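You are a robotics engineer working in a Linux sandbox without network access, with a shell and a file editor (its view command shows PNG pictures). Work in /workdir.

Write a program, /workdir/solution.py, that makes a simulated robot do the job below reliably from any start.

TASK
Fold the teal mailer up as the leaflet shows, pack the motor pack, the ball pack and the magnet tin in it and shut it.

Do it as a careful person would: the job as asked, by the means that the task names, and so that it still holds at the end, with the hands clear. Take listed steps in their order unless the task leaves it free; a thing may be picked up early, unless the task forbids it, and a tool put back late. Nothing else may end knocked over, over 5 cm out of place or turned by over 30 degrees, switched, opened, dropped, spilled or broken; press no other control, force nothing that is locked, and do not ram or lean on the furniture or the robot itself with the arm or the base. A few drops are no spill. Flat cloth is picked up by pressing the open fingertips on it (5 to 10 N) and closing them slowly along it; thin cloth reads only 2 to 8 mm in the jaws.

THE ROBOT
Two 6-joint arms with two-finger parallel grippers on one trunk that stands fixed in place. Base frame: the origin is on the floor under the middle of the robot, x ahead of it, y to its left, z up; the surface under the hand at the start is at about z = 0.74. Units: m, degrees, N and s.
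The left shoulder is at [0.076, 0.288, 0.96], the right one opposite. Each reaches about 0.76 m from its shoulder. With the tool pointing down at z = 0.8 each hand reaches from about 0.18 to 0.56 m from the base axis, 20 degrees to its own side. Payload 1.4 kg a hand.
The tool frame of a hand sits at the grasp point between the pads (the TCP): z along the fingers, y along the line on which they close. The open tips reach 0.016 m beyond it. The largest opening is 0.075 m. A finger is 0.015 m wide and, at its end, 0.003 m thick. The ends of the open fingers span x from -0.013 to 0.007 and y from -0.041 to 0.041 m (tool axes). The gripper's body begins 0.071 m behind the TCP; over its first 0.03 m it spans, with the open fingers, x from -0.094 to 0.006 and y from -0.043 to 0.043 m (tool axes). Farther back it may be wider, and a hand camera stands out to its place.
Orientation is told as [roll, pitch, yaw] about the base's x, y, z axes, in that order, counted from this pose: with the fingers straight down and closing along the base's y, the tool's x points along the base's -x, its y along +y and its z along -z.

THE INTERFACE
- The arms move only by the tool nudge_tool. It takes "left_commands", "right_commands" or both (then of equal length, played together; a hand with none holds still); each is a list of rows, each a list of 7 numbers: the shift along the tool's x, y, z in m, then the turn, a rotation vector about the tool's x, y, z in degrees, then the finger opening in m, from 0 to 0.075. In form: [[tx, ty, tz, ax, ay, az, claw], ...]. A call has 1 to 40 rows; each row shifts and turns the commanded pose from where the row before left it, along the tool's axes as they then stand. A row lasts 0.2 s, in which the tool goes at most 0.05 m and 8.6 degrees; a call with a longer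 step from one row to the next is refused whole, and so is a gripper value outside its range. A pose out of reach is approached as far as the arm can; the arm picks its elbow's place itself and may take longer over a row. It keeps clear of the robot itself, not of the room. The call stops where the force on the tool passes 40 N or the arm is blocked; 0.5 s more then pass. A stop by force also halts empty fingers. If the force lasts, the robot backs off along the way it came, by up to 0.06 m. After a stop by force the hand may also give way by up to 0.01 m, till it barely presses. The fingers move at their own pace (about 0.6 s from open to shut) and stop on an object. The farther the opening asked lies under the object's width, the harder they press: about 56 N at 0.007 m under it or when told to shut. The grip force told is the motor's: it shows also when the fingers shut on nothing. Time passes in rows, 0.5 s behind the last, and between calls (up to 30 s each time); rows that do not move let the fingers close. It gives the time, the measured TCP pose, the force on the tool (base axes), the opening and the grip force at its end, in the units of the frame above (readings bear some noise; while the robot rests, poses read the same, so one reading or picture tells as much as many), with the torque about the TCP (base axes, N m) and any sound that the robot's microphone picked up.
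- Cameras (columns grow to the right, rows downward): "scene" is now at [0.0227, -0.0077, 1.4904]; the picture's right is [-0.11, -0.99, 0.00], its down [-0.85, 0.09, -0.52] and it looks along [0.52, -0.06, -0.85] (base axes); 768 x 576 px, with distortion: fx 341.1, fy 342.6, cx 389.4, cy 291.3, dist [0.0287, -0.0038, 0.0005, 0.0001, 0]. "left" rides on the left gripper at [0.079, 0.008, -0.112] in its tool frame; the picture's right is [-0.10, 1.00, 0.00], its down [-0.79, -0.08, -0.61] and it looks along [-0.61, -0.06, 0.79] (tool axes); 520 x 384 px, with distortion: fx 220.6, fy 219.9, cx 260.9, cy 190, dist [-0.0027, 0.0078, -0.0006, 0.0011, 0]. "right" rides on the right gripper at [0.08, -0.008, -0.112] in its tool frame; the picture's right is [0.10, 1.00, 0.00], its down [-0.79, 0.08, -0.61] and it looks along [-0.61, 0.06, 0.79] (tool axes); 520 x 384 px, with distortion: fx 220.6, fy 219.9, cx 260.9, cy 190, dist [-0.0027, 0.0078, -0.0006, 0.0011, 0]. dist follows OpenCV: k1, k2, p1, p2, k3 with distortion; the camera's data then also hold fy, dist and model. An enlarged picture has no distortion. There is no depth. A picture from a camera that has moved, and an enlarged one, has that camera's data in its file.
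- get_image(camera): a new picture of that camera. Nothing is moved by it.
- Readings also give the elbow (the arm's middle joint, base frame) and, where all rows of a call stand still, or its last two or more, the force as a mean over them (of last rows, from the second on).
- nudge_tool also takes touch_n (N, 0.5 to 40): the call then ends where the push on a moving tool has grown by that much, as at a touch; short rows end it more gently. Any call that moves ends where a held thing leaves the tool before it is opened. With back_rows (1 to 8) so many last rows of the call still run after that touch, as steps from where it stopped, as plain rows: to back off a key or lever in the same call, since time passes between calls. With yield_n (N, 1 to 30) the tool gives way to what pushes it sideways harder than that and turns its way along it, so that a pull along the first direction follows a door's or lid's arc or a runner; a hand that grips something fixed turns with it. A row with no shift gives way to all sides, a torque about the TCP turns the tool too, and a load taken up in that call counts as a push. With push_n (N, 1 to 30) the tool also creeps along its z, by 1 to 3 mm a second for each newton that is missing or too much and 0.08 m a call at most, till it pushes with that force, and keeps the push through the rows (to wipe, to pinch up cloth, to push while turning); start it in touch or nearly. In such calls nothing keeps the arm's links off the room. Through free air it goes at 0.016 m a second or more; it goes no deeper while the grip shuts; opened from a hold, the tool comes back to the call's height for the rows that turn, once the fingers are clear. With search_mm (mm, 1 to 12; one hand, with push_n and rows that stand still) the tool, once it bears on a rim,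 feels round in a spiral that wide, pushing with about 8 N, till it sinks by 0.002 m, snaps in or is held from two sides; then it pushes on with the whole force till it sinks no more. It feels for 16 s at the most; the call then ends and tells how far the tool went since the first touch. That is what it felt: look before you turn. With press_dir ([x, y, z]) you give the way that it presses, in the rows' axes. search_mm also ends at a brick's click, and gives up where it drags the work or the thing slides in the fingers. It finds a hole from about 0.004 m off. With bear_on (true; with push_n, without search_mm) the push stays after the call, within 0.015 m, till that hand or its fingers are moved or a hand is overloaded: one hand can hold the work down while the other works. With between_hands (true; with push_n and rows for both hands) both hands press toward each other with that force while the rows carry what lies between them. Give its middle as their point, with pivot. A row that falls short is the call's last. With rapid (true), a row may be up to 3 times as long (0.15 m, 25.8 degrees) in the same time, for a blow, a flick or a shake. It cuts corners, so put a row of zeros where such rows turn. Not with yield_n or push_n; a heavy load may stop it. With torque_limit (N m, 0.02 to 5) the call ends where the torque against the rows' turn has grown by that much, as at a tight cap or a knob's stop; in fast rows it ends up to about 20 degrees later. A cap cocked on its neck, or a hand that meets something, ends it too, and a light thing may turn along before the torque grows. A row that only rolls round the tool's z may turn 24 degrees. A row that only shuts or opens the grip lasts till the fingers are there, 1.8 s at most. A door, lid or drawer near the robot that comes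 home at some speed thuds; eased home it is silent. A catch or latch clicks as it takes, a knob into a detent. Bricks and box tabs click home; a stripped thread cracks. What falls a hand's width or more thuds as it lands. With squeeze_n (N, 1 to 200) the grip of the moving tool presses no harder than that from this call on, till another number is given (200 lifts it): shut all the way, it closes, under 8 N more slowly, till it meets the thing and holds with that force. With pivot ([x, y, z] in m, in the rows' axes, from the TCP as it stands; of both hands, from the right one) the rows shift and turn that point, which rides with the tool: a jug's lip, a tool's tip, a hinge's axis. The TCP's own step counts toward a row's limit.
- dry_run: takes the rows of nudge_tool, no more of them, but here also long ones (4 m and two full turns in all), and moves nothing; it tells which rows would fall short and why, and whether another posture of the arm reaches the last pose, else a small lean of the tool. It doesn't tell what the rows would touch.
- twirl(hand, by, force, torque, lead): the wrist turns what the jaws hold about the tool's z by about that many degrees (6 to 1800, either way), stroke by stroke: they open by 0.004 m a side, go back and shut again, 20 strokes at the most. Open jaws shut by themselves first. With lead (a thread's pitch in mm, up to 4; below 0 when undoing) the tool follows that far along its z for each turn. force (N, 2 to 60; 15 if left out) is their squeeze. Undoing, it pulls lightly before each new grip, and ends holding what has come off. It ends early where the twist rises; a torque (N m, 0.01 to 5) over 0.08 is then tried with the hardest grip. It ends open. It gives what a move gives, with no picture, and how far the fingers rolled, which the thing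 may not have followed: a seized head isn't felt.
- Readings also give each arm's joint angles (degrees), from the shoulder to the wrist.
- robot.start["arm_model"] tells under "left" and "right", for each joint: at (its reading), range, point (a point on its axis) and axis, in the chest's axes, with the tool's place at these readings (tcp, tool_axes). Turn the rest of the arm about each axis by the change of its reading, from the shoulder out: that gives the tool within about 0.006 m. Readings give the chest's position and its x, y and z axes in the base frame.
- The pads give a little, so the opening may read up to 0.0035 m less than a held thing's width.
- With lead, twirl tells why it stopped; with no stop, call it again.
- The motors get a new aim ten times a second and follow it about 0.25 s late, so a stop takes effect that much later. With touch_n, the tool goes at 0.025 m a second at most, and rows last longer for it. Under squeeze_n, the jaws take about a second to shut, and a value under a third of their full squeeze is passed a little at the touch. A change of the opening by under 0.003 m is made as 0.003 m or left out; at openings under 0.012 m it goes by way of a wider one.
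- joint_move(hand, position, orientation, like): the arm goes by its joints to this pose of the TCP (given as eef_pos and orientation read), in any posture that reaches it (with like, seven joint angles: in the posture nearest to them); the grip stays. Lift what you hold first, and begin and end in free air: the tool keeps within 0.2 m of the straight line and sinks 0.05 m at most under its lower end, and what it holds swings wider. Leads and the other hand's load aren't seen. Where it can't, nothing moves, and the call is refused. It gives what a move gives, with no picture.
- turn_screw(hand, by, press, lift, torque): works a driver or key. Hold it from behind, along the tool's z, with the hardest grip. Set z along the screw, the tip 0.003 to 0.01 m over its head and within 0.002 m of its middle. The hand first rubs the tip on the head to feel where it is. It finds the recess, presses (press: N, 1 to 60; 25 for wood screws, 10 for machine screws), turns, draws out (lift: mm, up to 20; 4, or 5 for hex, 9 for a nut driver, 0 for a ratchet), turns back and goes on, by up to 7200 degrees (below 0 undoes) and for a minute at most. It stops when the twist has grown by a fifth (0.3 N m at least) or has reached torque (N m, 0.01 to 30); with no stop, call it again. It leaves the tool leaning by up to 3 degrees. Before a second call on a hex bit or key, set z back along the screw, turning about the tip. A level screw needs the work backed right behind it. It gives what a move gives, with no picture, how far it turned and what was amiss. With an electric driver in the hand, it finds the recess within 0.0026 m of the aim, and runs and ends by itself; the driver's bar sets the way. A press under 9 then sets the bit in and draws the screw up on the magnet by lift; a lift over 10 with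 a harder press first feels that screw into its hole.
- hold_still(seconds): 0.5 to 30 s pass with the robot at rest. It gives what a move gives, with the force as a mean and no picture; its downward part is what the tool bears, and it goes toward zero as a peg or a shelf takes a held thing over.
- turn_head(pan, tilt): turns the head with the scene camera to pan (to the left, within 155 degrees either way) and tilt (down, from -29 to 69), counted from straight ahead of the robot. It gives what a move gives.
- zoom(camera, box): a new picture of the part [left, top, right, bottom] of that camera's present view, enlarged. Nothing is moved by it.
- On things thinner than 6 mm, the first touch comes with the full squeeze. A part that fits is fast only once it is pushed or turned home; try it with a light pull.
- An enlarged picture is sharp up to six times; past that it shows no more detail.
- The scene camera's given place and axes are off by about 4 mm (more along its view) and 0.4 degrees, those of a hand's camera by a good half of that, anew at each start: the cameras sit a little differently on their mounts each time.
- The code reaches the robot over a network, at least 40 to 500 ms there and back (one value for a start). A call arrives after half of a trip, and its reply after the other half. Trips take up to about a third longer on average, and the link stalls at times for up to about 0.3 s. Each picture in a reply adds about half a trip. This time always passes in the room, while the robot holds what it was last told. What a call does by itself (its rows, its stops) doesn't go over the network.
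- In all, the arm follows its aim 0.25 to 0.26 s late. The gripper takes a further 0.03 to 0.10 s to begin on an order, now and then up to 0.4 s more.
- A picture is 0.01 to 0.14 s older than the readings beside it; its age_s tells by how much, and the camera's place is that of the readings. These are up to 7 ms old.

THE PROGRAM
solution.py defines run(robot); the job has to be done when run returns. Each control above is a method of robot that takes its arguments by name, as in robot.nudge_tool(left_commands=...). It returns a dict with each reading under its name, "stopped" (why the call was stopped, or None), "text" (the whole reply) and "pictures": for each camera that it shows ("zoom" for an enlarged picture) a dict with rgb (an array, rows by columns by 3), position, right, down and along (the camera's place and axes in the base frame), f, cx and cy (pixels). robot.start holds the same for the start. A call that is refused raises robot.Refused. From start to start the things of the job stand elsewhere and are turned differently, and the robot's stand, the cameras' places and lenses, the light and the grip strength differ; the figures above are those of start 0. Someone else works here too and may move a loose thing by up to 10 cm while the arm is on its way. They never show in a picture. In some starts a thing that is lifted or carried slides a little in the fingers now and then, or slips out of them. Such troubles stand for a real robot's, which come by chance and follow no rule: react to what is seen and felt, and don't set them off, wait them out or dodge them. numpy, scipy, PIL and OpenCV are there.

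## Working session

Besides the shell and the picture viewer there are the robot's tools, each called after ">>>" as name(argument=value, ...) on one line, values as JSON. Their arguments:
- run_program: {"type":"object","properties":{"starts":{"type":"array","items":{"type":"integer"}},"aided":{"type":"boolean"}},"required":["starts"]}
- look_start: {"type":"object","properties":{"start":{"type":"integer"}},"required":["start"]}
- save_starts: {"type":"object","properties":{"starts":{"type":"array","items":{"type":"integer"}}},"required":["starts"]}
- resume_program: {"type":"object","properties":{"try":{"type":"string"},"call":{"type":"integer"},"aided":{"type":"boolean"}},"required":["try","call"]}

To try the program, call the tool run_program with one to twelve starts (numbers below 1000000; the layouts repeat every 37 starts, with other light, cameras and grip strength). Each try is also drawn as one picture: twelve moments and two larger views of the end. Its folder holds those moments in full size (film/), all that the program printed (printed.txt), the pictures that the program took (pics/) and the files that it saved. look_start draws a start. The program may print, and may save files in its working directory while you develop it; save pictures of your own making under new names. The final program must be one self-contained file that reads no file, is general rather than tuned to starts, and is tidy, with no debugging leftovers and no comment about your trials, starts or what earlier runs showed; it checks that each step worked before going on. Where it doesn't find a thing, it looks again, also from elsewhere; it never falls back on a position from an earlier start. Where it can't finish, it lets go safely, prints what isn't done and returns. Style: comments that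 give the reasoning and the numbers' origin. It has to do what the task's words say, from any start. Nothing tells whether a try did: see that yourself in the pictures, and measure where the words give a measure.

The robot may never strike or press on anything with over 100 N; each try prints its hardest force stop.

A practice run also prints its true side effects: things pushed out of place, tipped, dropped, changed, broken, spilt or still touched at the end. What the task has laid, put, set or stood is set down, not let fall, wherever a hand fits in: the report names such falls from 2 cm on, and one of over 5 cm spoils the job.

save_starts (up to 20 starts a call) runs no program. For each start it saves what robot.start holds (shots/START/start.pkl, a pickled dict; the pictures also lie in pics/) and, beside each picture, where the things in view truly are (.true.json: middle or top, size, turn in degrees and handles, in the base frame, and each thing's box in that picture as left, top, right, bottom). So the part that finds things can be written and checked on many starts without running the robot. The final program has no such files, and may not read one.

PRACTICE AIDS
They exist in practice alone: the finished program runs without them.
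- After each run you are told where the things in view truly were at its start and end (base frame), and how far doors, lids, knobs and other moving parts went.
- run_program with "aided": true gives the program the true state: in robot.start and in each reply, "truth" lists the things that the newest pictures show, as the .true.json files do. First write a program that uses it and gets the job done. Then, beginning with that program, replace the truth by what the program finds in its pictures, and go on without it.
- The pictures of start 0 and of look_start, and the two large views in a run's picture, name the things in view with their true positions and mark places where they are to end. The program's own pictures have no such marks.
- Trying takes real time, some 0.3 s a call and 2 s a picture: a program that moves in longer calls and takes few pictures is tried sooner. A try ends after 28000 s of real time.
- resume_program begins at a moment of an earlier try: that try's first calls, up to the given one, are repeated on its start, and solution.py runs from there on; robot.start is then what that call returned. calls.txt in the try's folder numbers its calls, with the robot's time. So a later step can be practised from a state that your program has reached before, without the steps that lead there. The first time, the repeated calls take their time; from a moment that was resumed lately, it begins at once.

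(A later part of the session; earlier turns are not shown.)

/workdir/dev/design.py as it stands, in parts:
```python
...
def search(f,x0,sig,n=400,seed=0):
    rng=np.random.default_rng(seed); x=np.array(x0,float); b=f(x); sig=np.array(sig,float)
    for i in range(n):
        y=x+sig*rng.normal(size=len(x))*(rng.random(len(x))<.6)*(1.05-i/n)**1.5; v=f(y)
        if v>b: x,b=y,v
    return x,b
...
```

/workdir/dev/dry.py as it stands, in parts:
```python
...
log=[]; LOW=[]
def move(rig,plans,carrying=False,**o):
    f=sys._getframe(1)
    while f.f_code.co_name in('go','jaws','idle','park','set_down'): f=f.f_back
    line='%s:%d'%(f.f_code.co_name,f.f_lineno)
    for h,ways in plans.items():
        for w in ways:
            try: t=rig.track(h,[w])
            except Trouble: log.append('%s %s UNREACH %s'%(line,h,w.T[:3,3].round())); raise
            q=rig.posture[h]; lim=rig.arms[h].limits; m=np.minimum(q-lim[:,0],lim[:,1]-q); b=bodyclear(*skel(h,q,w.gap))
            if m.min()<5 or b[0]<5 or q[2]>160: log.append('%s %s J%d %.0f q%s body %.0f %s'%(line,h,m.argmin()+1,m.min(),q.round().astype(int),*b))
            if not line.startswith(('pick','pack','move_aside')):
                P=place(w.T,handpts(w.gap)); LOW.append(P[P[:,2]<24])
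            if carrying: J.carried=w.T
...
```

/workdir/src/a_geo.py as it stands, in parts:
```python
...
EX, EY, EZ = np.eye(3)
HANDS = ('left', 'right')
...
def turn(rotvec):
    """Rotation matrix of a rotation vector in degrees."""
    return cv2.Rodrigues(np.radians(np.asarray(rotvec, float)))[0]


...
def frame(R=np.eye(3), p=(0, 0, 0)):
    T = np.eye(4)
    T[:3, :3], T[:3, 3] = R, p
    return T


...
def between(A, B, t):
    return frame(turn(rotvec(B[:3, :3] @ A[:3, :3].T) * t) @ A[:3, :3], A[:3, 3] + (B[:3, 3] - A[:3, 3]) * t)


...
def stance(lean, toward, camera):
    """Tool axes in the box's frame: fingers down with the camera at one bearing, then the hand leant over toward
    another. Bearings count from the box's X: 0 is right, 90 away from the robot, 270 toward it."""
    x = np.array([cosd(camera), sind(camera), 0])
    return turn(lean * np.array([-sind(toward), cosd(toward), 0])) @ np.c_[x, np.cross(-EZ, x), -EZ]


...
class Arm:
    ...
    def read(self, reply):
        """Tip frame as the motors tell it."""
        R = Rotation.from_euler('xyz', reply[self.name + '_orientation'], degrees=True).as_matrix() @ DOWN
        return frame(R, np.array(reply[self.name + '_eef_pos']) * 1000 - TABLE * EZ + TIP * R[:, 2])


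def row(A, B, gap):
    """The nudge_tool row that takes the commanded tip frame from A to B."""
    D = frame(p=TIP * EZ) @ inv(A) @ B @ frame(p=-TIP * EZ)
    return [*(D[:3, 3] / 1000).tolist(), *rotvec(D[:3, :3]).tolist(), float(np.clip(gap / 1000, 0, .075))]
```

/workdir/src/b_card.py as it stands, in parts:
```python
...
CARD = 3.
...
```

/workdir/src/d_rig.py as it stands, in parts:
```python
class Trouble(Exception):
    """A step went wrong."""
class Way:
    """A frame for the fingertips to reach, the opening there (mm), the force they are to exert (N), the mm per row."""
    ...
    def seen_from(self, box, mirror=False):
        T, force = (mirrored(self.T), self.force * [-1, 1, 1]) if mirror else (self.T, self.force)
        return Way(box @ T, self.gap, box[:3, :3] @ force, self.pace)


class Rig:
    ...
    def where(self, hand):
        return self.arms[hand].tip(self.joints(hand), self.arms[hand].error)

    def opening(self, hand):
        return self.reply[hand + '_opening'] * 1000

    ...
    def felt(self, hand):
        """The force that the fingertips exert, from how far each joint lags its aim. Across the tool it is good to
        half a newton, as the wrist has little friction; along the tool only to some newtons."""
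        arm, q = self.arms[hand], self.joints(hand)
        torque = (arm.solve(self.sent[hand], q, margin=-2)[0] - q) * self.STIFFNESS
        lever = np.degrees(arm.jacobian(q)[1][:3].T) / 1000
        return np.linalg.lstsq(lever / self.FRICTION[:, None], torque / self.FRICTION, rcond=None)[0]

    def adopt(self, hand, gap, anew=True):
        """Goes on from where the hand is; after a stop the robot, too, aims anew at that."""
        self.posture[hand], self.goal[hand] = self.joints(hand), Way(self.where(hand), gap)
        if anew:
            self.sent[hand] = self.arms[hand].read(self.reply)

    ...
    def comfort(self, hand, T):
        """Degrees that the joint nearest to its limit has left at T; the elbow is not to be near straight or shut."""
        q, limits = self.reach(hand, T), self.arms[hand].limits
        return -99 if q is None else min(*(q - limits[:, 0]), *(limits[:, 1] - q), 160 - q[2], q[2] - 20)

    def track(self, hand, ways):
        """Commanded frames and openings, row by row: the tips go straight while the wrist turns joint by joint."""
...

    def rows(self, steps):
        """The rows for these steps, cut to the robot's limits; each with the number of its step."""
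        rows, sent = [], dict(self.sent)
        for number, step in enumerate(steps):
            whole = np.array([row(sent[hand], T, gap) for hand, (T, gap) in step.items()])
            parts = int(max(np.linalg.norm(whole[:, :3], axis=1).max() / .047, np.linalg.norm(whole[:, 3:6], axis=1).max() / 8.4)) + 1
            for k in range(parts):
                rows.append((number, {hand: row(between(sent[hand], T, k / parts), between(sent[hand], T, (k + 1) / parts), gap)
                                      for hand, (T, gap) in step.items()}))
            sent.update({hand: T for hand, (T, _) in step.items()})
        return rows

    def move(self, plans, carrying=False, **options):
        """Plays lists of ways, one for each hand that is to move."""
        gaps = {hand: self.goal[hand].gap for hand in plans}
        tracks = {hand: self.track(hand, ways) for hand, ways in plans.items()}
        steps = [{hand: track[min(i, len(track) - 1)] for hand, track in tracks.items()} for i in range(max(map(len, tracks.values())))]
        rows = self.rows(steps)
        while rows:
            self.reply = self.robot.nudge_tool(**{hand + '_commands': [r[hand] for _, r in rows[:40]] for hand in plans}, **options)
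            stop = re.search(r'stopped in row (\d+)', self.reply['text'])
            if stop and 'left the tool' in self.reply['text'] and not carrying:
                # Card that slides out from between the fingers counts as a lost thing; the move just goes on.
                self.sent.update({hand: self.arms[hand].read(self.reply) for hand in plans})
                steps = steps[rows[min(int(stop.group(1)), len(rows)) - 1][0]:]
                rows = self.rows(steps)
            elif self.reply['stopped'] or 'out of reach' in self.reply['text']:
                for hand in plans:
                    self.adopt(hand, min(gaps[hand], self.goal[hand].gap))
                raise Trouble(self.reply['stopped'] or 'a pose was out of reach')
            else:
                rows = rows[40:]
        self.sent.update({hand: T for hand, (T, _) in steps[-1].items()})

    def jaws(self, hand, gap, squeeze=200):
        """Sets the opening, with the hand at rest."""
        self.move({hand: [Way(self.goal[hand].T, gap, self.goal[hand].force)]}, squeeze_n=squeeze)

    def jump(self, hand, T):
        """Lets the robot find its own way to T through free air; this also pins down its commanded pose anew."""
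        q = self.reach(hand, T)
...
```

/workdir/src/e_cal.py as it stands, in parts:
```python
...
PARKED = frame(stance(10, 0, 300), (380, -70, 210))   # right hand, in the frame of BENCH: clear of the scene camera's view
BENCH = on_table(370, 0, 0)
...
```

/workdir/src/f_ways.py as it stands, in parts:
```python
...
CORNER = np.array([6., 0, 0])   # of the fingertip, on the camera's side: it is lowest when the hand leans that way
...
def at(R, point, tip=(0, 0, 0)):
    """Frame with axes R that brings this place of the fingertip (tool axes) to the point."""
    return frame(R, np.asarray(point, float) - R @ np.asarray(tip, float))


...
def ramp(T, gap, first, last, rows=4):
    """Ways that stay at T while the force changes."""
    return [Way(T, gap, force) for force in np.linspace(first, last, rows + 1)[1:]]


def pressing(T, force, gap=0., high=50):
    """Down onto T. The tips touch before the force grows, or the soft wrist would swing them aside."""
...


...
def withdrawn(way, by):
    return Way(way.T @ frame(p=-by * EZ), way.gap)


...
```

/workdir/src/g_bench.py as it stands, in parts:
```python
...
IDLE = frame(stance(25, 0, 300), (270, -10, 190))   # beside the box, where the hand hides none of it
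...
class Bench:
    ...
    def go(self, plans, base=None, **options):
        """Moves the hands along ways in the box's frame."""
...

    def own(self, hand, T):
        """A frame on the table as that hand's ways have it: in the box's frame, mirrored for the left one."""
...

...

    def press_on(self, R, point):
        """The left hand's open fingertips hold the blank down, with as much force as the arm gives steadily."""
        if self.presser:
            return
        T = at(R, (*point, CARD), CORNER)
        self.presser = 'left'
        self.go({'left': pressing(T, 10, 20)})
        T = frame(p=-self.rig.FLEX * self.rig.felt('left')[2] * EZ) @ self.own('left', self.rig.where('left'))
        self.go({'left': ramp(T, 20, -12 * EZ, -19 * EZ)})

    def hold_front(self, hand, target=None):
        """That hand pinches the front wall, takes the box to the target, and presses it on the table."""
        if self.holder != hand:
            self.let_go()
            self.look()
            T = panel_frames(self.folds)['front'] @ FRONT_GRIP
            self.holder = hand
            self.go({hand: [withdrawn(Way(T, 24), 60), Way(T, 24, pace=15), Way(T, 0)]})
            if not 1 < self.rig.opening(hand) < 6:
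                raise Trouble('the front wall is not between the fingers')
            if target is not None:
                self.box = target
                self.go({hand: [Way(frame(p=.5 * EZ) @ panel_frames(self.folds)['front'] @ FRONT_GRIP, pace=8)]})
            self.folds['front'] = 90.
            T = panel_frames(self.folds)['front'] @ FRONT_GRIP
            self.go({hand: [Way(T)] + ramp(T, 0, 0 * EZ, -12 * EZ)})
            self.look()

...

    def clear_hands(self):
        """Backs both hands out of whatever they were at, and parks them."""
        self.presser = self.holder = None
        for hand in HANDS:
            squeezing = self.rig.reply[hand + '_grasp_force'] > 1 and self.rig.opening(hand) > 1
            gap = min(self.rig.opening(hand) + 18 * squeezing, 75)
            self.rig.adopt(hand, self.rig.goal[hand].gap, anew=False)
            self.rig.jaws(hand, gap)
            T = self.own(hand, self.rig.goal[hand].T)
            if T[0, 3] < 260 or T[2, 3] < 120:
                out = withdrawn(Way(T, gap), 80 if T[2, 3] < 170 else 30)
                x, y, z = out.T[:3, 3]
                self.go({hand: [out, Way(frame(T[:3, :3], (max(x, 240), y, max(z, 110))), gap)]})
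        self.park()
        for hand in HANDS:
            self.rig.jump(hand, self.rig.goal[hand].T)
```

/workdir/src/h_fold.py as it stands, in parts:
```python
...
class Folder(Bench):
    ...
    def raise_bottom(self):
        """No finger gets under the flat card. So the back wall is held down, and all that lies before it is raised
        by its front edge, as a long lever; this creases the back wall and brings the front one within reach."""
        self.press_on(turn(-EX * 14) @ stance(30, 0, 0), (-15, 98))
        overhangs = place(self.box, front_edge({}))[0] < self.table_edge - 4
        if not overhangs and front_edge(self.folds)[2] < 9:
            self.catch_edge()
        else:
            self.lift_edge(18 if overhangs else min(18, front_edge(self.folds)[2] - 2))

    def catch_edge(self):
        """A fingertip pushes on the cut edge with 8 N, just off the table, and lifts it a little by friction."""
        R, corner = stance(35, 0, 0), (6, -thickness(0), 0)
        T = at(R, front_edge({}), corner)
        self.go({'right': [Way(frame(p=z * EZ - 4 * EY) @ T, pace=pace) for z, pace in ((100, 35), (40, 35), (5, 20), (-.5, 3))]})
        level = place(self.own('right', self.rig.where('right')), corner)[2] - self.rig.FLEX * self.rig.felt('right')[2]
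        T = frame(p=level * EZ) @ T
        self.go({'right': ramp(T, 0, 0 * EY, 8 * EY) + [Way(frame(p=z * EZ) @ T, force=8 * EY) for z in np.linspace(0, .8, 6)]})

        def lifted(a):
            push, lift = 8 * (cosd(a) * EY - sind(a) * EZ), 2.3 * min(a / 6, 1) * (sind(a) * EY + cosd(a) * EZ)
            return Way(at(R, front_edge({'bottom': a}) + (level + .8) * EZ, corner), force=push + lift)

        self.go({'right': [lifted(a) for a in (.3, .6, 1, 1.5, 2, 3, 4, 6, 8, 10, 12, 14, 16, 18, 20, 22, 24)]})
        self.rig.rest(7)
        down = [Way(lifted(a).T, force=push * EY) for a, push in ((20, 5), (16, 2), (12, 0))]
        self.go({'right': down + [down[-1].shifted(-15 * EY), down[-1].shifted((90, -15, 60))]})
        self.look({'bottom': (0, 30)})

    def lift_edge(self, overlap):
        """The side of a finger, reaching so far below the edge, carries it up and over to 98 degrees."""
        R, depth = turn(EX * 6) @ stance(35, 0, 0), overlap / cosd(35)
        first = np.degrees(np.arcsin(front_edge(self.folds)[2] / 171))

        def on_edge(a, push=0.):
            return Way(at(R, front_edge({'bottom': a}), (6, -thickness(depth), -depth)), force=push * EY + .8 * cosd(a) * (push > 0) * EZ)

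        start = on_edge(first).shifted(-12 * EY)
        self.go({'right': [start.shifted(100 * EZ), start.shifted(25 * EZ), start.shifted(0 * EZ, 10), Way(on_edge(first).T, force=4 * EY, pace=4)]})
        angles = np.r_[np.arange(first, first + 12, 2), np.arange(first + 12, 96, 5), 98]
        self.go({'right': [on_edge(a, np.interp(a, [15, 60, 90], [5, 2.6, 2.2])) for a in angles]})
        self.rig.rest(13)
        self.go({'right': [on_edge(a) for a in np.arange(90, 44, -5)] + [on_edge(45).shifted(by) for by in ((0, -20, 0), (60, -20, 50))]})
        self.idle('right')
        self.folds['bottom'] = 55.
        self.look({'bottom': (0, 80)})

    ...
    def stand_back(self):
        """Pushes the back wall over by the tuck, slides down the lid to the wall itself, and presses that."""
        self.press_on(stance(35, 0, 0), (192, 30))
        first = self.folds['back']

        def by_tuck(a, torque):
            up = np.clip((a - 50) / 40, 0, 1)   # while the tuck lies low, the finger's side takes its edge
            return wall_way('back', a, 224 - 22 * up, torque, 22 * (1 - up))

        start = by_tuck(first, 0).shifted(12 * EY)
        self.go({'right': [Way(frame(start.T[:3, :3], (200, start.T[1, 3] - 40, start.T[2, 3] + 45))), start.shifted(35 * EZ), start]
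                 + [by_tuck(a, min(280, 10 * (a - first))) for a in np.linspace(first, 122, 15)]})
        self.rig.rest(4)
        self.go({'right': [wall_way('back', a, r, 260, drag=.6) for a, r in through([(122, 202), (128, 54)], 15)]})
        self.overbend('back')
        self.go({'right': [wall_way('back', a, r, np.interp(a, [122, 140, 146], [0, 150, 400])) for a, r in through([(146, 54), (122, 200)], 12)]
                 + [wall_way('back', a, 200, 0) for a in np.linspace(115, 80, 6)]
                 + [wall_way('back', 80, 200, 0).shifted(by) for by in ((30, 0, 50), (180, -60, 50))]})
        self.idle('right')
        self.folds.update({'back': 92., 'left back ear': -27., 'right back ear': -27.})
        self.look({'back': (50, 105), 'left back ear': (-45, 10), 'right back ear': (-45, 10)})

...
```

```bash
cd /workdir; cut -c1-260 runs/061_start0/log.txt | grep -v '^  File\|^    [a-z~^]\|^     *[~^]' | head -80
```

```text
  ~flat #4 box [474.3 -91.7 -19.5] true-est [1.7 -5.3 -0.5] tilt 0
     calibrate:989 #5 | l [245 -123 80] e[0.4 -0.4 0.4] f[-1 1 -1] g75.1 | r [96 -3 81] e[1.4 0.2 0.8] f[-3 -1 -2] g75.1
     calibrate:989 #9 | l [201 -96 80] e[0.1 0.6 0.2] f[0 0 0] g75.1 | r [43 -10 81] e[-0.8 -0.2 0.9] f[0 1 -1] g75.1
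     calibrate:989 #13 | l [152 -208 70] e[0.2 -1. 0.2] f[0 0 -1] g75.1 | r [75 -126 70] e[0. 0.3 0.4] f[0 1 -1] g75.1
     calibrate:989 #17 | l [156 -70 101] e[-0.7 0.3 0.6] f[0 -1 0] g75.1 | r [-6 -17 101] e[0.1 0.1 0.7] f[-1 1 0] g75.1
     calibrate:989 #21 | l [231 -192 111] e[0.2 -0. 0.5] f[1 2 -2] g75.1 | r [128 -65 111] e[0.2 0.9 0.5] f[1 -3 2] g75.1
     calibrate:989 #25 | l [82 -107 130] e[1.4 -0.2 -0.4] f[-2 3 -1] g75.1 | r [-42 -93 130] e[0.6 0.4 -0.4] f[-1 0 0] g75.1
     calibrate:989 #29 | l [166 -137 90] e[0.4 0.3 0.1] f[-1 0 0] g75.1 | r [42 -63 90] e[0.3 1.1 0.2] f[-1 -1 0] g75.1
     calibrate:993 #33 | l [387 -321 211] e[0.5 0.9 0.7] f[0 0 -2] | r [329 -67 209] e[-1. 1.4 -0.8] f[0 0 2]
cal [0.2 2.5 1.  2.6 2.6 2.2 2.3 3.1 2.5 3.2 1.8 3.9 2.2 1.9 4.9] table 290.0 758.0
  things moto [429. 162.] 107 m0.8 d[ 7. -4.] | ball [543. 204.] 153 m0.7 d[ 8. -5.] | magn [ 486. -425.] 4 m0.4 d[ 5. -4.] packed []
STEP clear the table #38 t=40
     pick:1418 #39 | l [228 -124 66] e[1.5 -1.1 -0.1] f[-1 0 -1] g59.5
RECOVER <run_path>.Trouble: the motor pack is not where it was
     clear_hands:1083 #41 | l [228 -125 66] e[0.2 -0.6 -0.4] f[0 0 0] g59.5
     clear_hands:1088 #42 | l [262 -149 135] e[0. 0.1 0.5] f[0 0 -1] g59.5
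     clear_hands:1083 #43 | r [324 -68 209] e[0.1 0.4 -0.3] f[0 0 1]
     clear_hands:1089 #44 | l [388 -316 210] e[-0.7 0.6 0.3] f[0 0 -1] | r [327 -63 209] e[-0.5 -0.1 -0.9] f[0 0 2]
  ~flat #48 box [468.7 -92.4 -19.5] true-est [7.3 -4.6 -0.5] tilt 0
  ~407/472 #50 box [468.7 -92.5 -19.5] true-est [7.3 -4.5 -0.5] tilt 0
  things moto [431. 226.] 109 m0.8 d[ 9. -4.] | ball [543. 204.] 153 m0.7 d[ 8. -5.] | magn [ 486. -425.] 4 m0.4 d[ 5. -4.] packed []
STEP clear the table #54 t=51
     pick:1418 #55 | l [288 -143 66] e[0.1 -1. -0.2] f[0 0 -1] g59.5
     pick:1423 #57 | l [287 -141 6] e[-0. 0.1 0.2] f[0 0 0] g59.5
     pick:1424 #58 | l [287 -142 6] e[-0.3 -0.2 -0.1] f[0 0 0] g33.0
     set_down:1432 #59 | l [401 -99 6] e[-1.3 0.2 1.1] f[1 1 -4] g33.0
     set_down:1436 #60 | l [402 -99 6] e[-0.6 0. 1.1] f[1 1 -3] g41.1
     move_aside:1459 #61 | l [402 -100 75] e[-0.3 -1.3 -1.1] f[0 -1 0] g41.1
     move_aside:1460 #62 | l [389 -317 210] e[0.2 -0.2 0. ] f[0 0 0] | r [327 -63 210] e[-0.8 -0.2 -0.4] f[0 0 1]
  things moto [509. 319.] 29 m0.8 d[ 9. -5.] | ball [543. 204.] 153 m0.6 d[ 8. -5.] | magn [ 486. -425.] 4 m0.4 d[ 5. -4.] packed []
STEP lay the mailer straight #66 t=77
     drag:1122 #67 | l [132 3 4] e[0.6 -0.9 -1.6] f[-1 0 -10] | r [130 1 3] e[0.3 -0.4 -1.9] f[0 0 -8]
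     drag:1124 #68 | l [176 -167 3] e[-1.3 -0.8 -2.2] f[2 -5 -6] | r [69 -77 4] e[0.8 2.4 -1.4] f[-3 -4 -9]
     drag:1129 #69 | l [177 -169 2] e[-2.2 -2.8 -2.8] f[2 -5 -5] | r [68 -79 4] e[-0. 3.1 -1.3] f[-3 -4 -9]
     drag:1129 #70 | l [177 -170 2] e[-2.8 -4.8 -2.9] f[2 -4 -6] | r [68 -80 4] e[-0.8 3.4 -1.2] f[-3 -4 -9]
     drag:1130 #71 | l [175 -168 54] e[-1.9 -1. -0.7] f[1 0 2] | r [69 -80 55] e[0.6 0.1 -0.4] f[0 0 1]
     drag:1131 #72 | l [387 -318 210] e[-1.6 -1.6 0.1] f[0 0 -1] | r [327 -63 211] e[0.1 0.2 1. ] f[0 0 -2]
  ~flat #74 box [385.1 -11.2 -2.7] true-est [6.9 -3.8 -0.3] tilt 0
STEP lay the mailer straight #74 t=94
     drag:1122 #75 | l [132 1 3] e[1.3 -2. -2. ] f[0 0 -9] | r [131 2 3] e[0.7 -0.7 -1.7] f[0 0 -9]
     drag:1124 #76 | l [141 -22 3] e[0.3 -0.6 -2.5] f[2 -5 -6] | r [121 -8 4] e[1.1 0.3 -1.3] f[-3 -3 -10]
     drag:1130 #77 | l [141 -22 54] e[0.1 -0.9 -1.1] f[1 0 3] | r [121 -9 55] e[1.4 -0.1 -0.3] f[-1 0 0]
     drag:1131 #78 | l [386 -105 209] e[-0.4 -1.1 -0.6] f[0 0 0] | r [371 -66 209] e[-1.9 1.3 -0.8] f[0 0 1]
  ~flat #80 box [373.2 -2.9 -0.7] true-est [7.8 -4.1 -0.3] tilt 0
STEP raise the bottom #80 t=105
     press_on:1041 #81 | l [-17 93 7] e[3.2 -5.8 1.3] f[-2 1 -13] g19.7
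     press_on:1043 #82 | l [-16 92 5] e[0.8 -0.7 -3.2] f[0 0 -18] g19.4
     lift_edge:1172 #83 | r [11 -118 -13] e[-1.6 2.6 2.5] f[-5 5 -10]
   !! 84 right hand out of reach, approached as far as the arm can: row 24 (row 24: the arm would meet the other arm; short by 0.005 m and 0.0 degrees)
     lift_edge:1174 #84 | r [11 71 159] e[0. 0. 0.] f[0 0 0]
RECOVER <run_path>.Trouble: a pose was out of reach
   !! 85 left hand out of reach, approached as far as the arm can: row 1 (row 1: the arm would meet the other arm; short by 0.027 m and 5.0 degrees)
     clear_hands:1083 #85 | l [-17 92 5] e[0. 0. 0.] f[0 0 0] g19.7
Traceback (most recent call last):
<run_path>.Trouble: a pose was out of reach

During handling of the above exception, another exception occurred:

Traceback (most recent call last):
<run_path>.Trouble: a pose was out of reach

END #85 real 103 s
```

```bash
cd /workdir; ls old/src old/dev; grep -n "def \|press" old/src/*fold* | head -80
```

```text
old/dev:
design.py
dev.py
dry.py
e1.py
e2.py
e3.py
e4.py
h.py
kin.py
lib.py
mont.py
prim.py
tt.py
vis.py
x1.py
x10.py
x11.py
x12.py
x13.py
x14.py
x15.py
x16.py
x2.py
x3.py
x4.py
x5.py
x6.py
x7.py
x8.py
x9.py

old/src:
a_geo.py
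b_card.py
c_see.py
c_track.py
d_rig.py
e_cal.py
f_job.pygrep: old/src/*fold*: No such file or directory
```

```bash
cd /workdir; ls -lt old/dev | head -30; grep -ln "catch\|edge" old/dev/*.py old/src/f_job.py
```

```text
total 152
-rw-r--r-- 1 agent agent  2005 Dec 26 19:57 tt.py
-rw-r--r-- 1 agent agent    41 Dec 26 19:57 x16.py
-rw-r--r-- 1 agent agent   355 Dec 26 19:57 x15.py
-rw-r--r-- 1 agent agent   381 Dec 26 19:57 x13.py
-rw-r--r-- 1 agent agent    88 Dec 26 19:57 x14.py
-rw-r--r-- 1 agent agent   799 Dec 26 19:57 x12.py
-rw-r--r-- 1 agent agent  1431 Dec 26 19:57 dry.py
-rw-r--r-- 1 agent agent 20722 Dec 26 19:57 prim.py
-rw-r--r-- 1 agent agent  7427 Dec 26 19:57 design.py
-rw-r--r-- 1 agent agent  1307 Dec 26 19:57 x7.py
-rw-r--r-- 1 agent agent   551 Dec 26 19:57 x9.py
-rw-r--r-- 1 agent agent  1547 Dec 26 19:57 x5.py
-rw-r--r-- 1 agent agent   716 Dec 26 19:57 x11.py
-rw-r--r-- 1 agent agent  2148 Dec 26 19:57 x6.py
-rw-r--r-- 1 agent agent  4300 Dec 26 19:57 dev.py
-rw-r--r-- 1 agent agent   677 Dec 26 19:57 x4.py
-rw-r--r-- 1 agent agent   544 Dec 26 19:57 lib.py
-rw-r--r-- 1 agent agent  1646 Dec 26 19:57 x3.py
-rw-r--r-- 1 agent agent  1499 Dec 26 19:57 x2.py
-rw-r--r-- 1 agent agent   349 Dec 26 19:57 x1.py
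-rw-r--r-- 1 agent agent   579 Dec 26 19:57 x10.py
-rw-r--r-- 1 agent agent  1769 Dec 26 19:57 x8.py
-rw-r--r-- 1 agent agent  3214 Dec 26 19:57 e4.py
-rw-r--r-- 1 agent agent  1819 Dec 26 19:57 vis.py
-rw-r--r-- 1 agent agent  5498 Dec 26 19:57 h.py
-rw-r--r-- 1 agent agent  1188 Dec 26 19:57 e3.py
-rw-r--r-- 1 agent agent   534 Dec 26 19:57 mont.py
-rw-r--r-- 1 agent agent  1213 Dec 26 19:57 e2.py
-rw-r--r-- 1 agent agent  1218 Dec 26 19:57 e1.py
old/dev/dry.py
old/dev/prim.py
old/dev/vis.py
old/dev/x2.py
old/dev/x6.py
old/dev/x7.py
```

```bash
cd /workdir; grep -n "def " old/dev/prim.py; sed -n 1,75p old/dev/prim.py | cut -c1-260; cat old/dev/x7.py
```

```text
3:def finger_points():
13:def behind(folds, name, R, point, sink=0., gap=0.):
22:def pinch(point, bearing, side=1):
28:def hold(s, hand, R, point, gap=0., force=19., high=120):
36:def unhold(s, hand, high=120):
43:def catch(s, hand, R, edge, push, angles, torque):
58:def lv(a, b, c):
62:def keyed(keys, a):
67:def swap(name):
71:def seen_by(s, hand):
75:def pushing(folds, name, a, R, point, force, sink=0.):
80:def clear_of(way, by):
84:def withdrawn(way, by):
92:def fold_ear(s, hand, wall, top=146):
103:def grab(s, hand, side=35):
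111:def carry(s, hand, target, angle, force):
124:def let_go(s, hand, angle=89):
136:def side_folds(a):
142:def side_way(a, Y=-6):
156:def let_go(s, hand, angle=89):
164:def away(s, hand):
172:def wall_way(wall, a, r, torque, sink=0., drag=0.):
183:def overbend(s, wall, top=150):
189:def fold_back(s):
203:def press_front(s):
212:def prefold(s, hand):
225:def fold_ear(s, hand, wall, top=147):
236:def prefold(s, hand):
246:def latch(s, hand):
264:def push_ear(s, hand, wall, keys, first, top, back, wait):
276:def fold_ears(s, hand):
287:def true_item(s, name):
293:def margin(s, hand, T):
299:def pack(s, name):
320:def fold_wing(s, hand, top=146):
331:def crease_tuck(s, hand):
342:def tuck_way(L, a, tuck_torque, lid_torque, r=33):
351:def root_way(L, force, clear=0.):
357:def lid_way(L, force, clear=0., s=88):
363:def along(keys, count):
369:def shut(s):
388:def corner_way(L, a, gap, lean, tuck_push, lid_push, r=40, rear=None):
396:def corner_grip(a, r=40, rear=32):
403:def shut(s):


def finger_points():
    """The edges of one finger near its end, in tool axes with its inner face at y = 0."""
    depth = np.arange(0, 60.)
    thick, slope = np.interp(depth, [0, 26, 71], [1.9, 6.5, 24]), -5 - .95 * depth
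    return np.concatenate([np.c_[x + 0 * depth, y + 0 * depth, -depth] for x in (6, slope) for y in (0, thick)])


FINGER = finger_points()


def behind(folds, name, R, point, sink=0., gap=0.):
    """The frame at which the fingers just touch a panel's outer face, their tips by that point of it or lower."""
    F = panel_frames(folds)[name]
    T = frame(R, place(F, (*point, 0)) - sink * EZ)
    finger = FINGER + gap / 2 * EY
    local = place(inv(F) @ T, np.r_[finger, finger * [1, -1, 1]])
    return frame(p=-F[:3, 2] * local[in_panel(name, local), 2].max()) @ T


def pinch(point, bearing, side=1):
    """Fingers on both faces of the flat blank, pointing along that bearing."""
    z = np.array([cosd(bearing), sind(bearing), 0])
    return frame(np.c_[np.cross(-side * EZ, z), -side * EZ, z], (*point, CARD / 2))


def hold(s, hand, R, point, gap=0., force=19., high=120):
    T = at(R, point, CORNER)
    s.go(**{hand: [Way(frame(p=high * EZ) @ T, gap)] + pressing(T, 10, gap)})
    T = frame(p=-s.rig.FLEX * s.rig.felt(hand)[2] * EZ * np.sign(1)) @ s.tip(hand)
    s.go(**{hand: ramp(T, gap, -12 * EZ, -force * EZ)})
    return T


def unhold(s, hand, high=120):
    way = s.rig.goal[hand]
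    T = inv(s.box) @ way.T
    T = mirrored(T) if hand == 'left' else T
    s.go(**{hand: lifting(T, -way.force[2], way.gap, high)})


def catch(s, hand, R, edge, push, angles, torque):
    """edge(a): lower rim of the cut edge at lift a; push: level direction into the card."""
    corner = np.array([6, 1.9 * np.sign(R[:, 1] @ push), 0])
    T = at(R, edge(0), corner)
    s.go(**{hand: [Way(frame(p=z * EZ - 4 * push) @ T, pace=pace) for z, pace in ((40, 35), (5, 20), (-.5, 3))]})
    level = (place(s.tip(hand), corner)[2] - s.rig.FLEX * s.rig.felt(hand)[2]) * EZ
    print('level', level[2])
    T = frame(p=level) @ T
    s.go(**{hand: ramp(T, 0, 0 * push, 8 * push) + [Way(frame(p=z * EZ) @ T, force=8 * push) for z in np.linspace(0, .8, 6)]})
    s.say('pre', [hand])
    s.go(**{hand: [Way(at(R, edge(a) + level + .8 * EZ, corner), force=8 * (cosd(a) * push - sind(a) * EZ) + min(a / 6, 1) * torque * (sind(a) * push + cosd(a) * EZ))
                   for a in angles]})
    return corner


def lv(a, b, c):
    return stance(np.hypot(a, b), np.degrees(np.arctan2(b, a)), c)


def keyed(keys, a):
    keys = np.array(keys, float)
    return lv(*[np.interp(a, keys[:, 0], keys[:, i]) for i in (1, 2, 3)])


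def swap(name):
    return name.replace('left', '#').replace('right', 'left').replace('#', 'right')


def seen_by(s, hand):
    return dict(s.folds) if hand == 'right' else {swap(k): v for k, v in s.folds.items()}


def pushing(folds, name, a, R, point, force, sink=0.):
def main(s):
    X=30
    def edge(a,out=0,up=0,x=X): return np.array([x,54-(171+out)*cosd(a)-1.5*sind(a),1.5+(171+out)*sind(a)-1.5*cosd(a)+up])
    TH=hold(s,'left',turn(-EX*14)@stance(30,0,0),(-15,98,3),20); s.say('hold')
    def f(a,P): T=min(a/6,2.3); return P*np.array([0,cosd(a),-sind(a)])+T*np.array([0,sind(a),cosd(a)])
    for lean,P,top in ((4,6,9),(4,9,9),(0,6,9),(-4,6,9),(0,9,25)):
        R=turn(EX*lean)@stance(35,0,0); C=(6,np.sign(R[1,1])*1.9,0); print('--',lean,P)
        s.go(right=[Way(at(R,edge(0,5,z),C),pace=p) for z,p in ((40,35),(5,20),(0,3))]); s.say('land %s'%place(s.tip('right'),C),['right'])
        s.go(left=ramp(TH,20,-19*EZ,(0,-P/2,-19)),right=ramp(at(R,edge(0),C),0,0*EY,P*EY)+[Way(at(R,edge(0,0,z),C),force=P*EY) for z in (.3,.6,.9)]); s.say('pre %s'%place(s.tip('right'),C),['right'])
        for aa in ((.3,.6,1),(1.5,2,3),(4,6,9),(12,16,20,25)):
            if aa[-1]>top: break
            s.go(right=[Way(at(R,edge(a,0,.9),C),force=f(a,P)) for a in aa]); s.say('%d %s'%(aa[-1],place(s.tip('right'),C)),['right'])
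        if top>20: s.rig.rest(5)
        s.peek(ctr=(0,0,60))
        s.go(left=ramp(TH,20,(0,-P/2,-19),-19*EZ),right=[Way(at(R,edge(a*top),C),force=f(a*top,P*a)) for a in (.8,.6,.4,.2)]+[Way(at(R,edge(top*.2,15),C))]); s.peek(ctr=(0,0,60),adopt=True)
```

View /workdir/runs/061_start19/film.png

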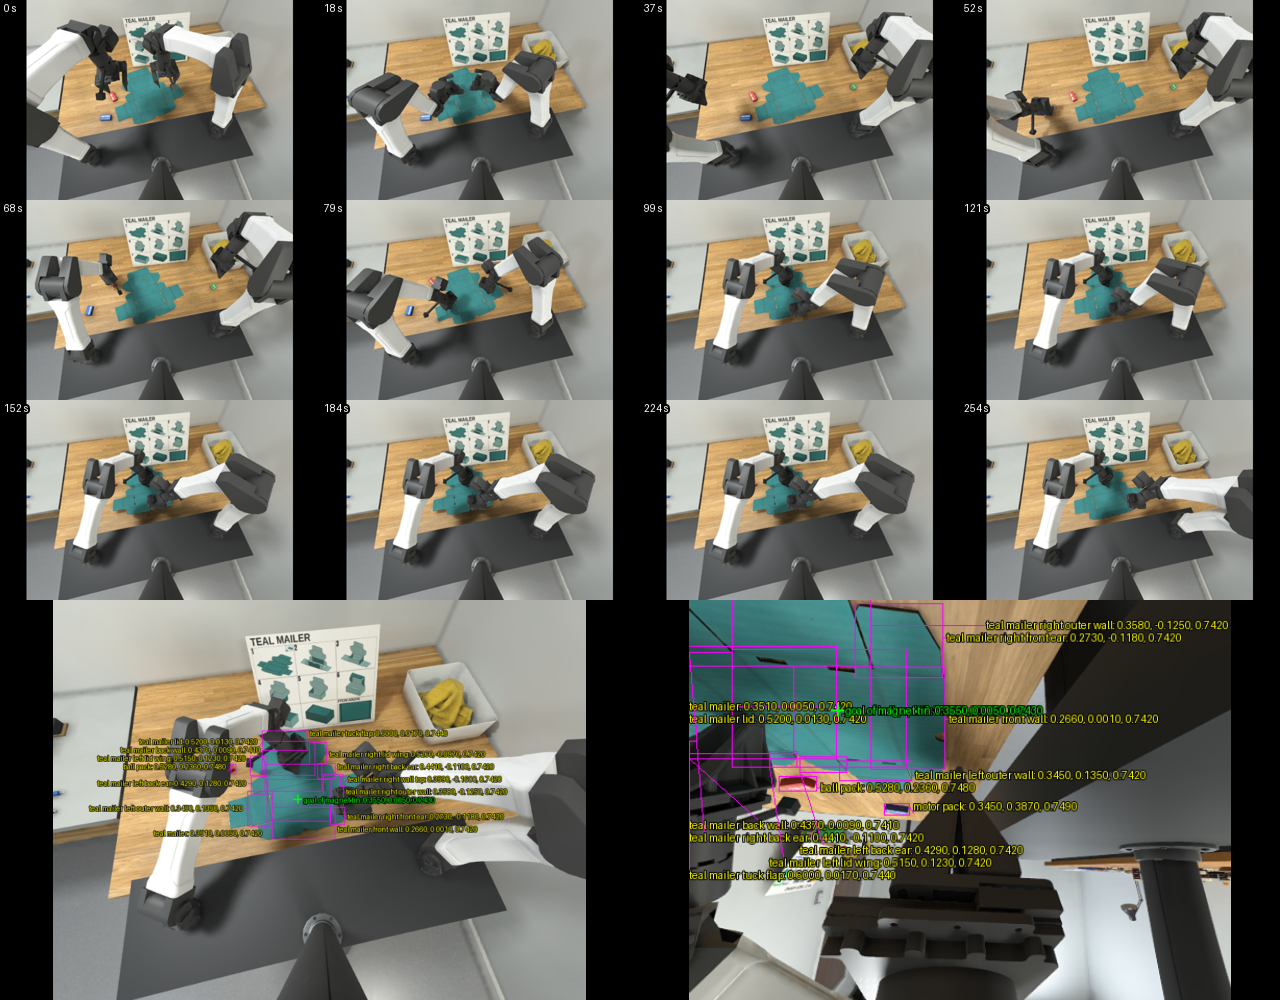

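```bash
cd /workdir; cat > dev/ed.py <<'E'
def sub(f,a,b):
    import glob
    f=glob.glob('/workdir/src/%s*.py'%f)[0] if '/' not in f else f
    s=open(f).read(); assert s.count(a)==1,(f,a,s.count(a)); open(f,'w').write(s.replace(a,b))
def cut(f,a,b,new):
    """replace from the start of a up to (not including) b"""
    import glob
    f=glob.glob('/workdir/src/%s*.py'%f)[0] if '/' not in f else f
    s=open(f).read(); assert s.count(a)==1,(f,a,s.count(a)); i=s.index(a); j=s.index(b,i+len(a)) if b else len(s); open(f,'w').write(s[:i]+new+s[j:])
E
cat > dev/lg <<'E'
#!/bin/bash
# lg run [grep pattern] : compact log
f=$(ls -d /workdir/runs/$1* | head -1)/log.txt
grep -v '^  File\|^    [a-z~^]\|^     *[~^]\|calibrate:\|^Traceback\|^$' $f | sed 's/<run_path>.//; s/^     //' | cut -c1-${W:-200}
E
chmod +x dev/lg
python3 - <<'E'
exec(open('/workdir/dev/ed.py').read())
cut('d_',"    def move(self","    def jaws",'''    def move(self, plans, carrying=False, **options):
        """Plays lists of ways, one for each hand that is to move."""
        gaps = {hand: self.goal[hand].gap for hand in plans}
        tracks = {hand: self.track(hand, ways) for hand, ways in plans.items()}
        steps = [{hand: track[min(i, len(track) - 1)] for hand, track in tracks.items()} for i in range(max(map(len, tracks.values())))]
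        rows = self.rows(steps)
        while rows:
            self.reply = self.robot.nudge_tool(**{hand + '_commands': [r[hand] for _, r in rows[:40]] for hand in plans}, **options)
            self.sent.update({hand: T for hand, (T, _) in rows_end(rows[:40]).items()})
            lost = re.search(r'stopped in row (\\d+).*left the tool', self.reply['text'], re.S)
            short = re.search(r'row (\\d+): .*short by ([\\d.]+) m and ([\\d.]+) degrees', self.reply['text'])
            if not (short or self.reply['stopped']):
                rows = rows[40:]
                continue
            self.sent.update({hand: self.arms[hand].read(self.reply) for hand in plans})
            # Card that slides out from between the fingers counts as a lost thing, and a row that falls a little
            # short ends the call; in both cases the move just goes on.
            if lost and not carrying:
                steps = steps[rows[min(int(lost[1]), len(rows)) - 1][0]:]
            elif short and float(short[2]) < .012 and float(short[3]) < 4:
                steps = steps[rows[min(int(short[1]), len(rows)) - 1][0] + 1:]
            else:
                for hand in plans:
                    self.adopt(hand, min(gaps[hand], self.goal[hand].gap))
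                raise Trouble(self.reply['stopped'] or 'a pose was out of reach')
            rows = self.rows(steps)

''')
cut('d_',"    def rows(self","    def move(",'''    def rows(self, steps):
        """These steps, cut to the robot's limits for a row: the number of the step, and each hand's frame and opening."""
        rows, sent = [], dict(self.sent)
        for number, step in enumerate(steps):
            whole = np.array([row(sent[hand], T, gap) for hand, (T, gap) in step.items()])
            parts = int(max(np.linalg.norm(whole[:, :3], axis=1).max() / .047, np.linalg.norm(whole[:, 3:6], axis=1).max() / 8.4)) + 1
            rows += [(number, {hand: (between(sent[hand], T, (k + 1) / parts), gap) for hand, (T, gap) in step.items()}) for k in range(parts)]
            sent.update({hand: T for hand, (T, _) in step.items()})
        return rows

    def send(self, rows, options):
        commands, sent = {}, dict(self.sent)
        for _, aims in rows:
            for hand, (T, gap) in aims.items():
                commands.setdefault(hand + '_commands', []).append(row(sent[hand], T, gap))
                sent[hand] = T
        self.reply = self.robot.nudge_tool(**commands, **options)
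        self.sent = sent

''')
sub('d_',"""            self.reply = self.robot.nudge_tool(**{hand + '_commands': [r[hand] for _, r in rows[:40]] for hand in plans}, **options)
            self.sent.update({hand: T for hand, (T, _) in rows_end(rows[:40]).items()})
""","""            self.send(rows[:40], options)
""")
cut('g_',"    def press_on(","    def hold_front",'''    def press_on(self, R, point, gap):
        """The left hand's fingertips hold the blank down, with as much force as the arm gives steadily."""
        if self.presser:
            return
        self.presser = 'left'
        self.go({'left': pressing(at(R, (*point, CARD), CORNER), 10, gap)})
        T = frame(p=-self.rig.FLEX * self.rig.felt('left')[2] * EZ) @ self.own('left', self.rig.where('left'))
        self.go({'left': ramp(T, gap, -12 * EZ, -19 * EZ)})

''')
cut('g_',"    def clear_hands(",None,'''    def back_out(self, hand):
        """Opens the jaws if they grip, draws the hand back along its fingers and takes it to its own side."""
        squeezing = self.rig.reply[hand + '_grasp_force'] > 1 and self.rig.opening(hand) > 1
        gap = min(self.rig.opening(hand) + 18 * squeezing, 75)
        self.rig.adopt(hand, self.rig.goal[hand].gap, anew=False)
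        self.rig.jaws(hand, gap)
        T = self.own(hand, self.rig.goal[hand].T)
        if T[0, 3] < 260 or T[2, 3] < 120:
            for by in (80, 50, 25)[T[2, 3] > 170:]:
                out = withdrawn(Way(T, gap), by)
                if self.rig.comfort(hand, out.seen_from(self.box, hand == 'left').T) > 0:
                    break
            x, y, z = out.T[:3, 3]
            self.go({hand: [out]})
            if x < 240:
                self.go({hand: [Way(frame(IDLE[:3, :3], (240, np.clip(y, -60, 60), np.clip(z, 130, 210))), gap)]})
        self.go({hand: [Way(PARKED, gap)]}, base=BENCH)

    def clear_hands(self):
        """Backs both hands out of whatever they were at, the one that holds the card last, and parks them."""
        waiting = sorted(HANDS, key=lambda hand: hand in (self.presser, self.holder))
        self.presser = self.holder = None
        for _ in range(6):   # one hand may be in the other's way
            hand = waiting.pop(0)
            try:
                self.back_out(hand)
            except Trouble:
                waiting.append(hand)
            if not waiting:
                break
        for hand in HANDS:
            self.rig.jump(hand, Way(PARKED).seen_from(BENCH, hand == 'left').T)
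''')
sub('h_',"self.press_on(turn(-EX * 14) @ stance(30, 0, 0), (-15, 98))","self.press_on(turn(-EX * 19) @ stance(30, 0, 0), (-15, 90), 0)")
s=open('/workdir/src/h_fold.py').read().replace("(192, 30))","(192, 30), 20)"); open('/workdir/src/h_fold.py','w').write(s)
sub('h_',"16, 18, 20, 22, 24)]","16, 18, 20, 22, 24, 26, 28)]")
sub('h_',"((20, 5), (16, 2), (12, 0))","((24, 5), (20, 2), (16, 0))")
sub('h_',"np.arange(first + 12, 96, 5), 98]","np.arange(first + 12, 91, 5), 93]")
sub('h_',"over to 98 degrees","over to 93 degrees")
sub('h_',"np.arange(90, 44, -5)","np.arange(85, 44, -5)")
sub('h_',"self.folds['bottom'] = 55.","self.folds['bottom'] = 50.")
E
python3 dev/dry.py 0 15 19; ./mk
```

```text
0 x_c 368 mo[522 320]
15 x_c 333 ma[ 374 -380] mo[374 290]
19 x_c 347 mo[358 380] ba[538 260]
11 [0, 15, 19] lift_edge:81 right J3 25 q[ 61  19 150 -23  78 -28] body -16 fore
7 [0, 15, 19] fold_front:101 right J3 13 q[ 51  -2 162 -35  87 -53] body -15 fore
1 [15] catch_edge:69 right J3 29 q[ 55   7 146  -3  71 -30] body 2 fore
18 [15, 19] lift_edge:83 right J3 33 q[ 55   7 142  -1  75 -33] body 3 fore
12 [15, 19] fold_front:105 right J3 18 q[ 48  -1 157 -22  77 -45] body 2 fore
low parts beyond the flaps 307.9116144872009 -16.160595560058084 51.229413805843535
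```

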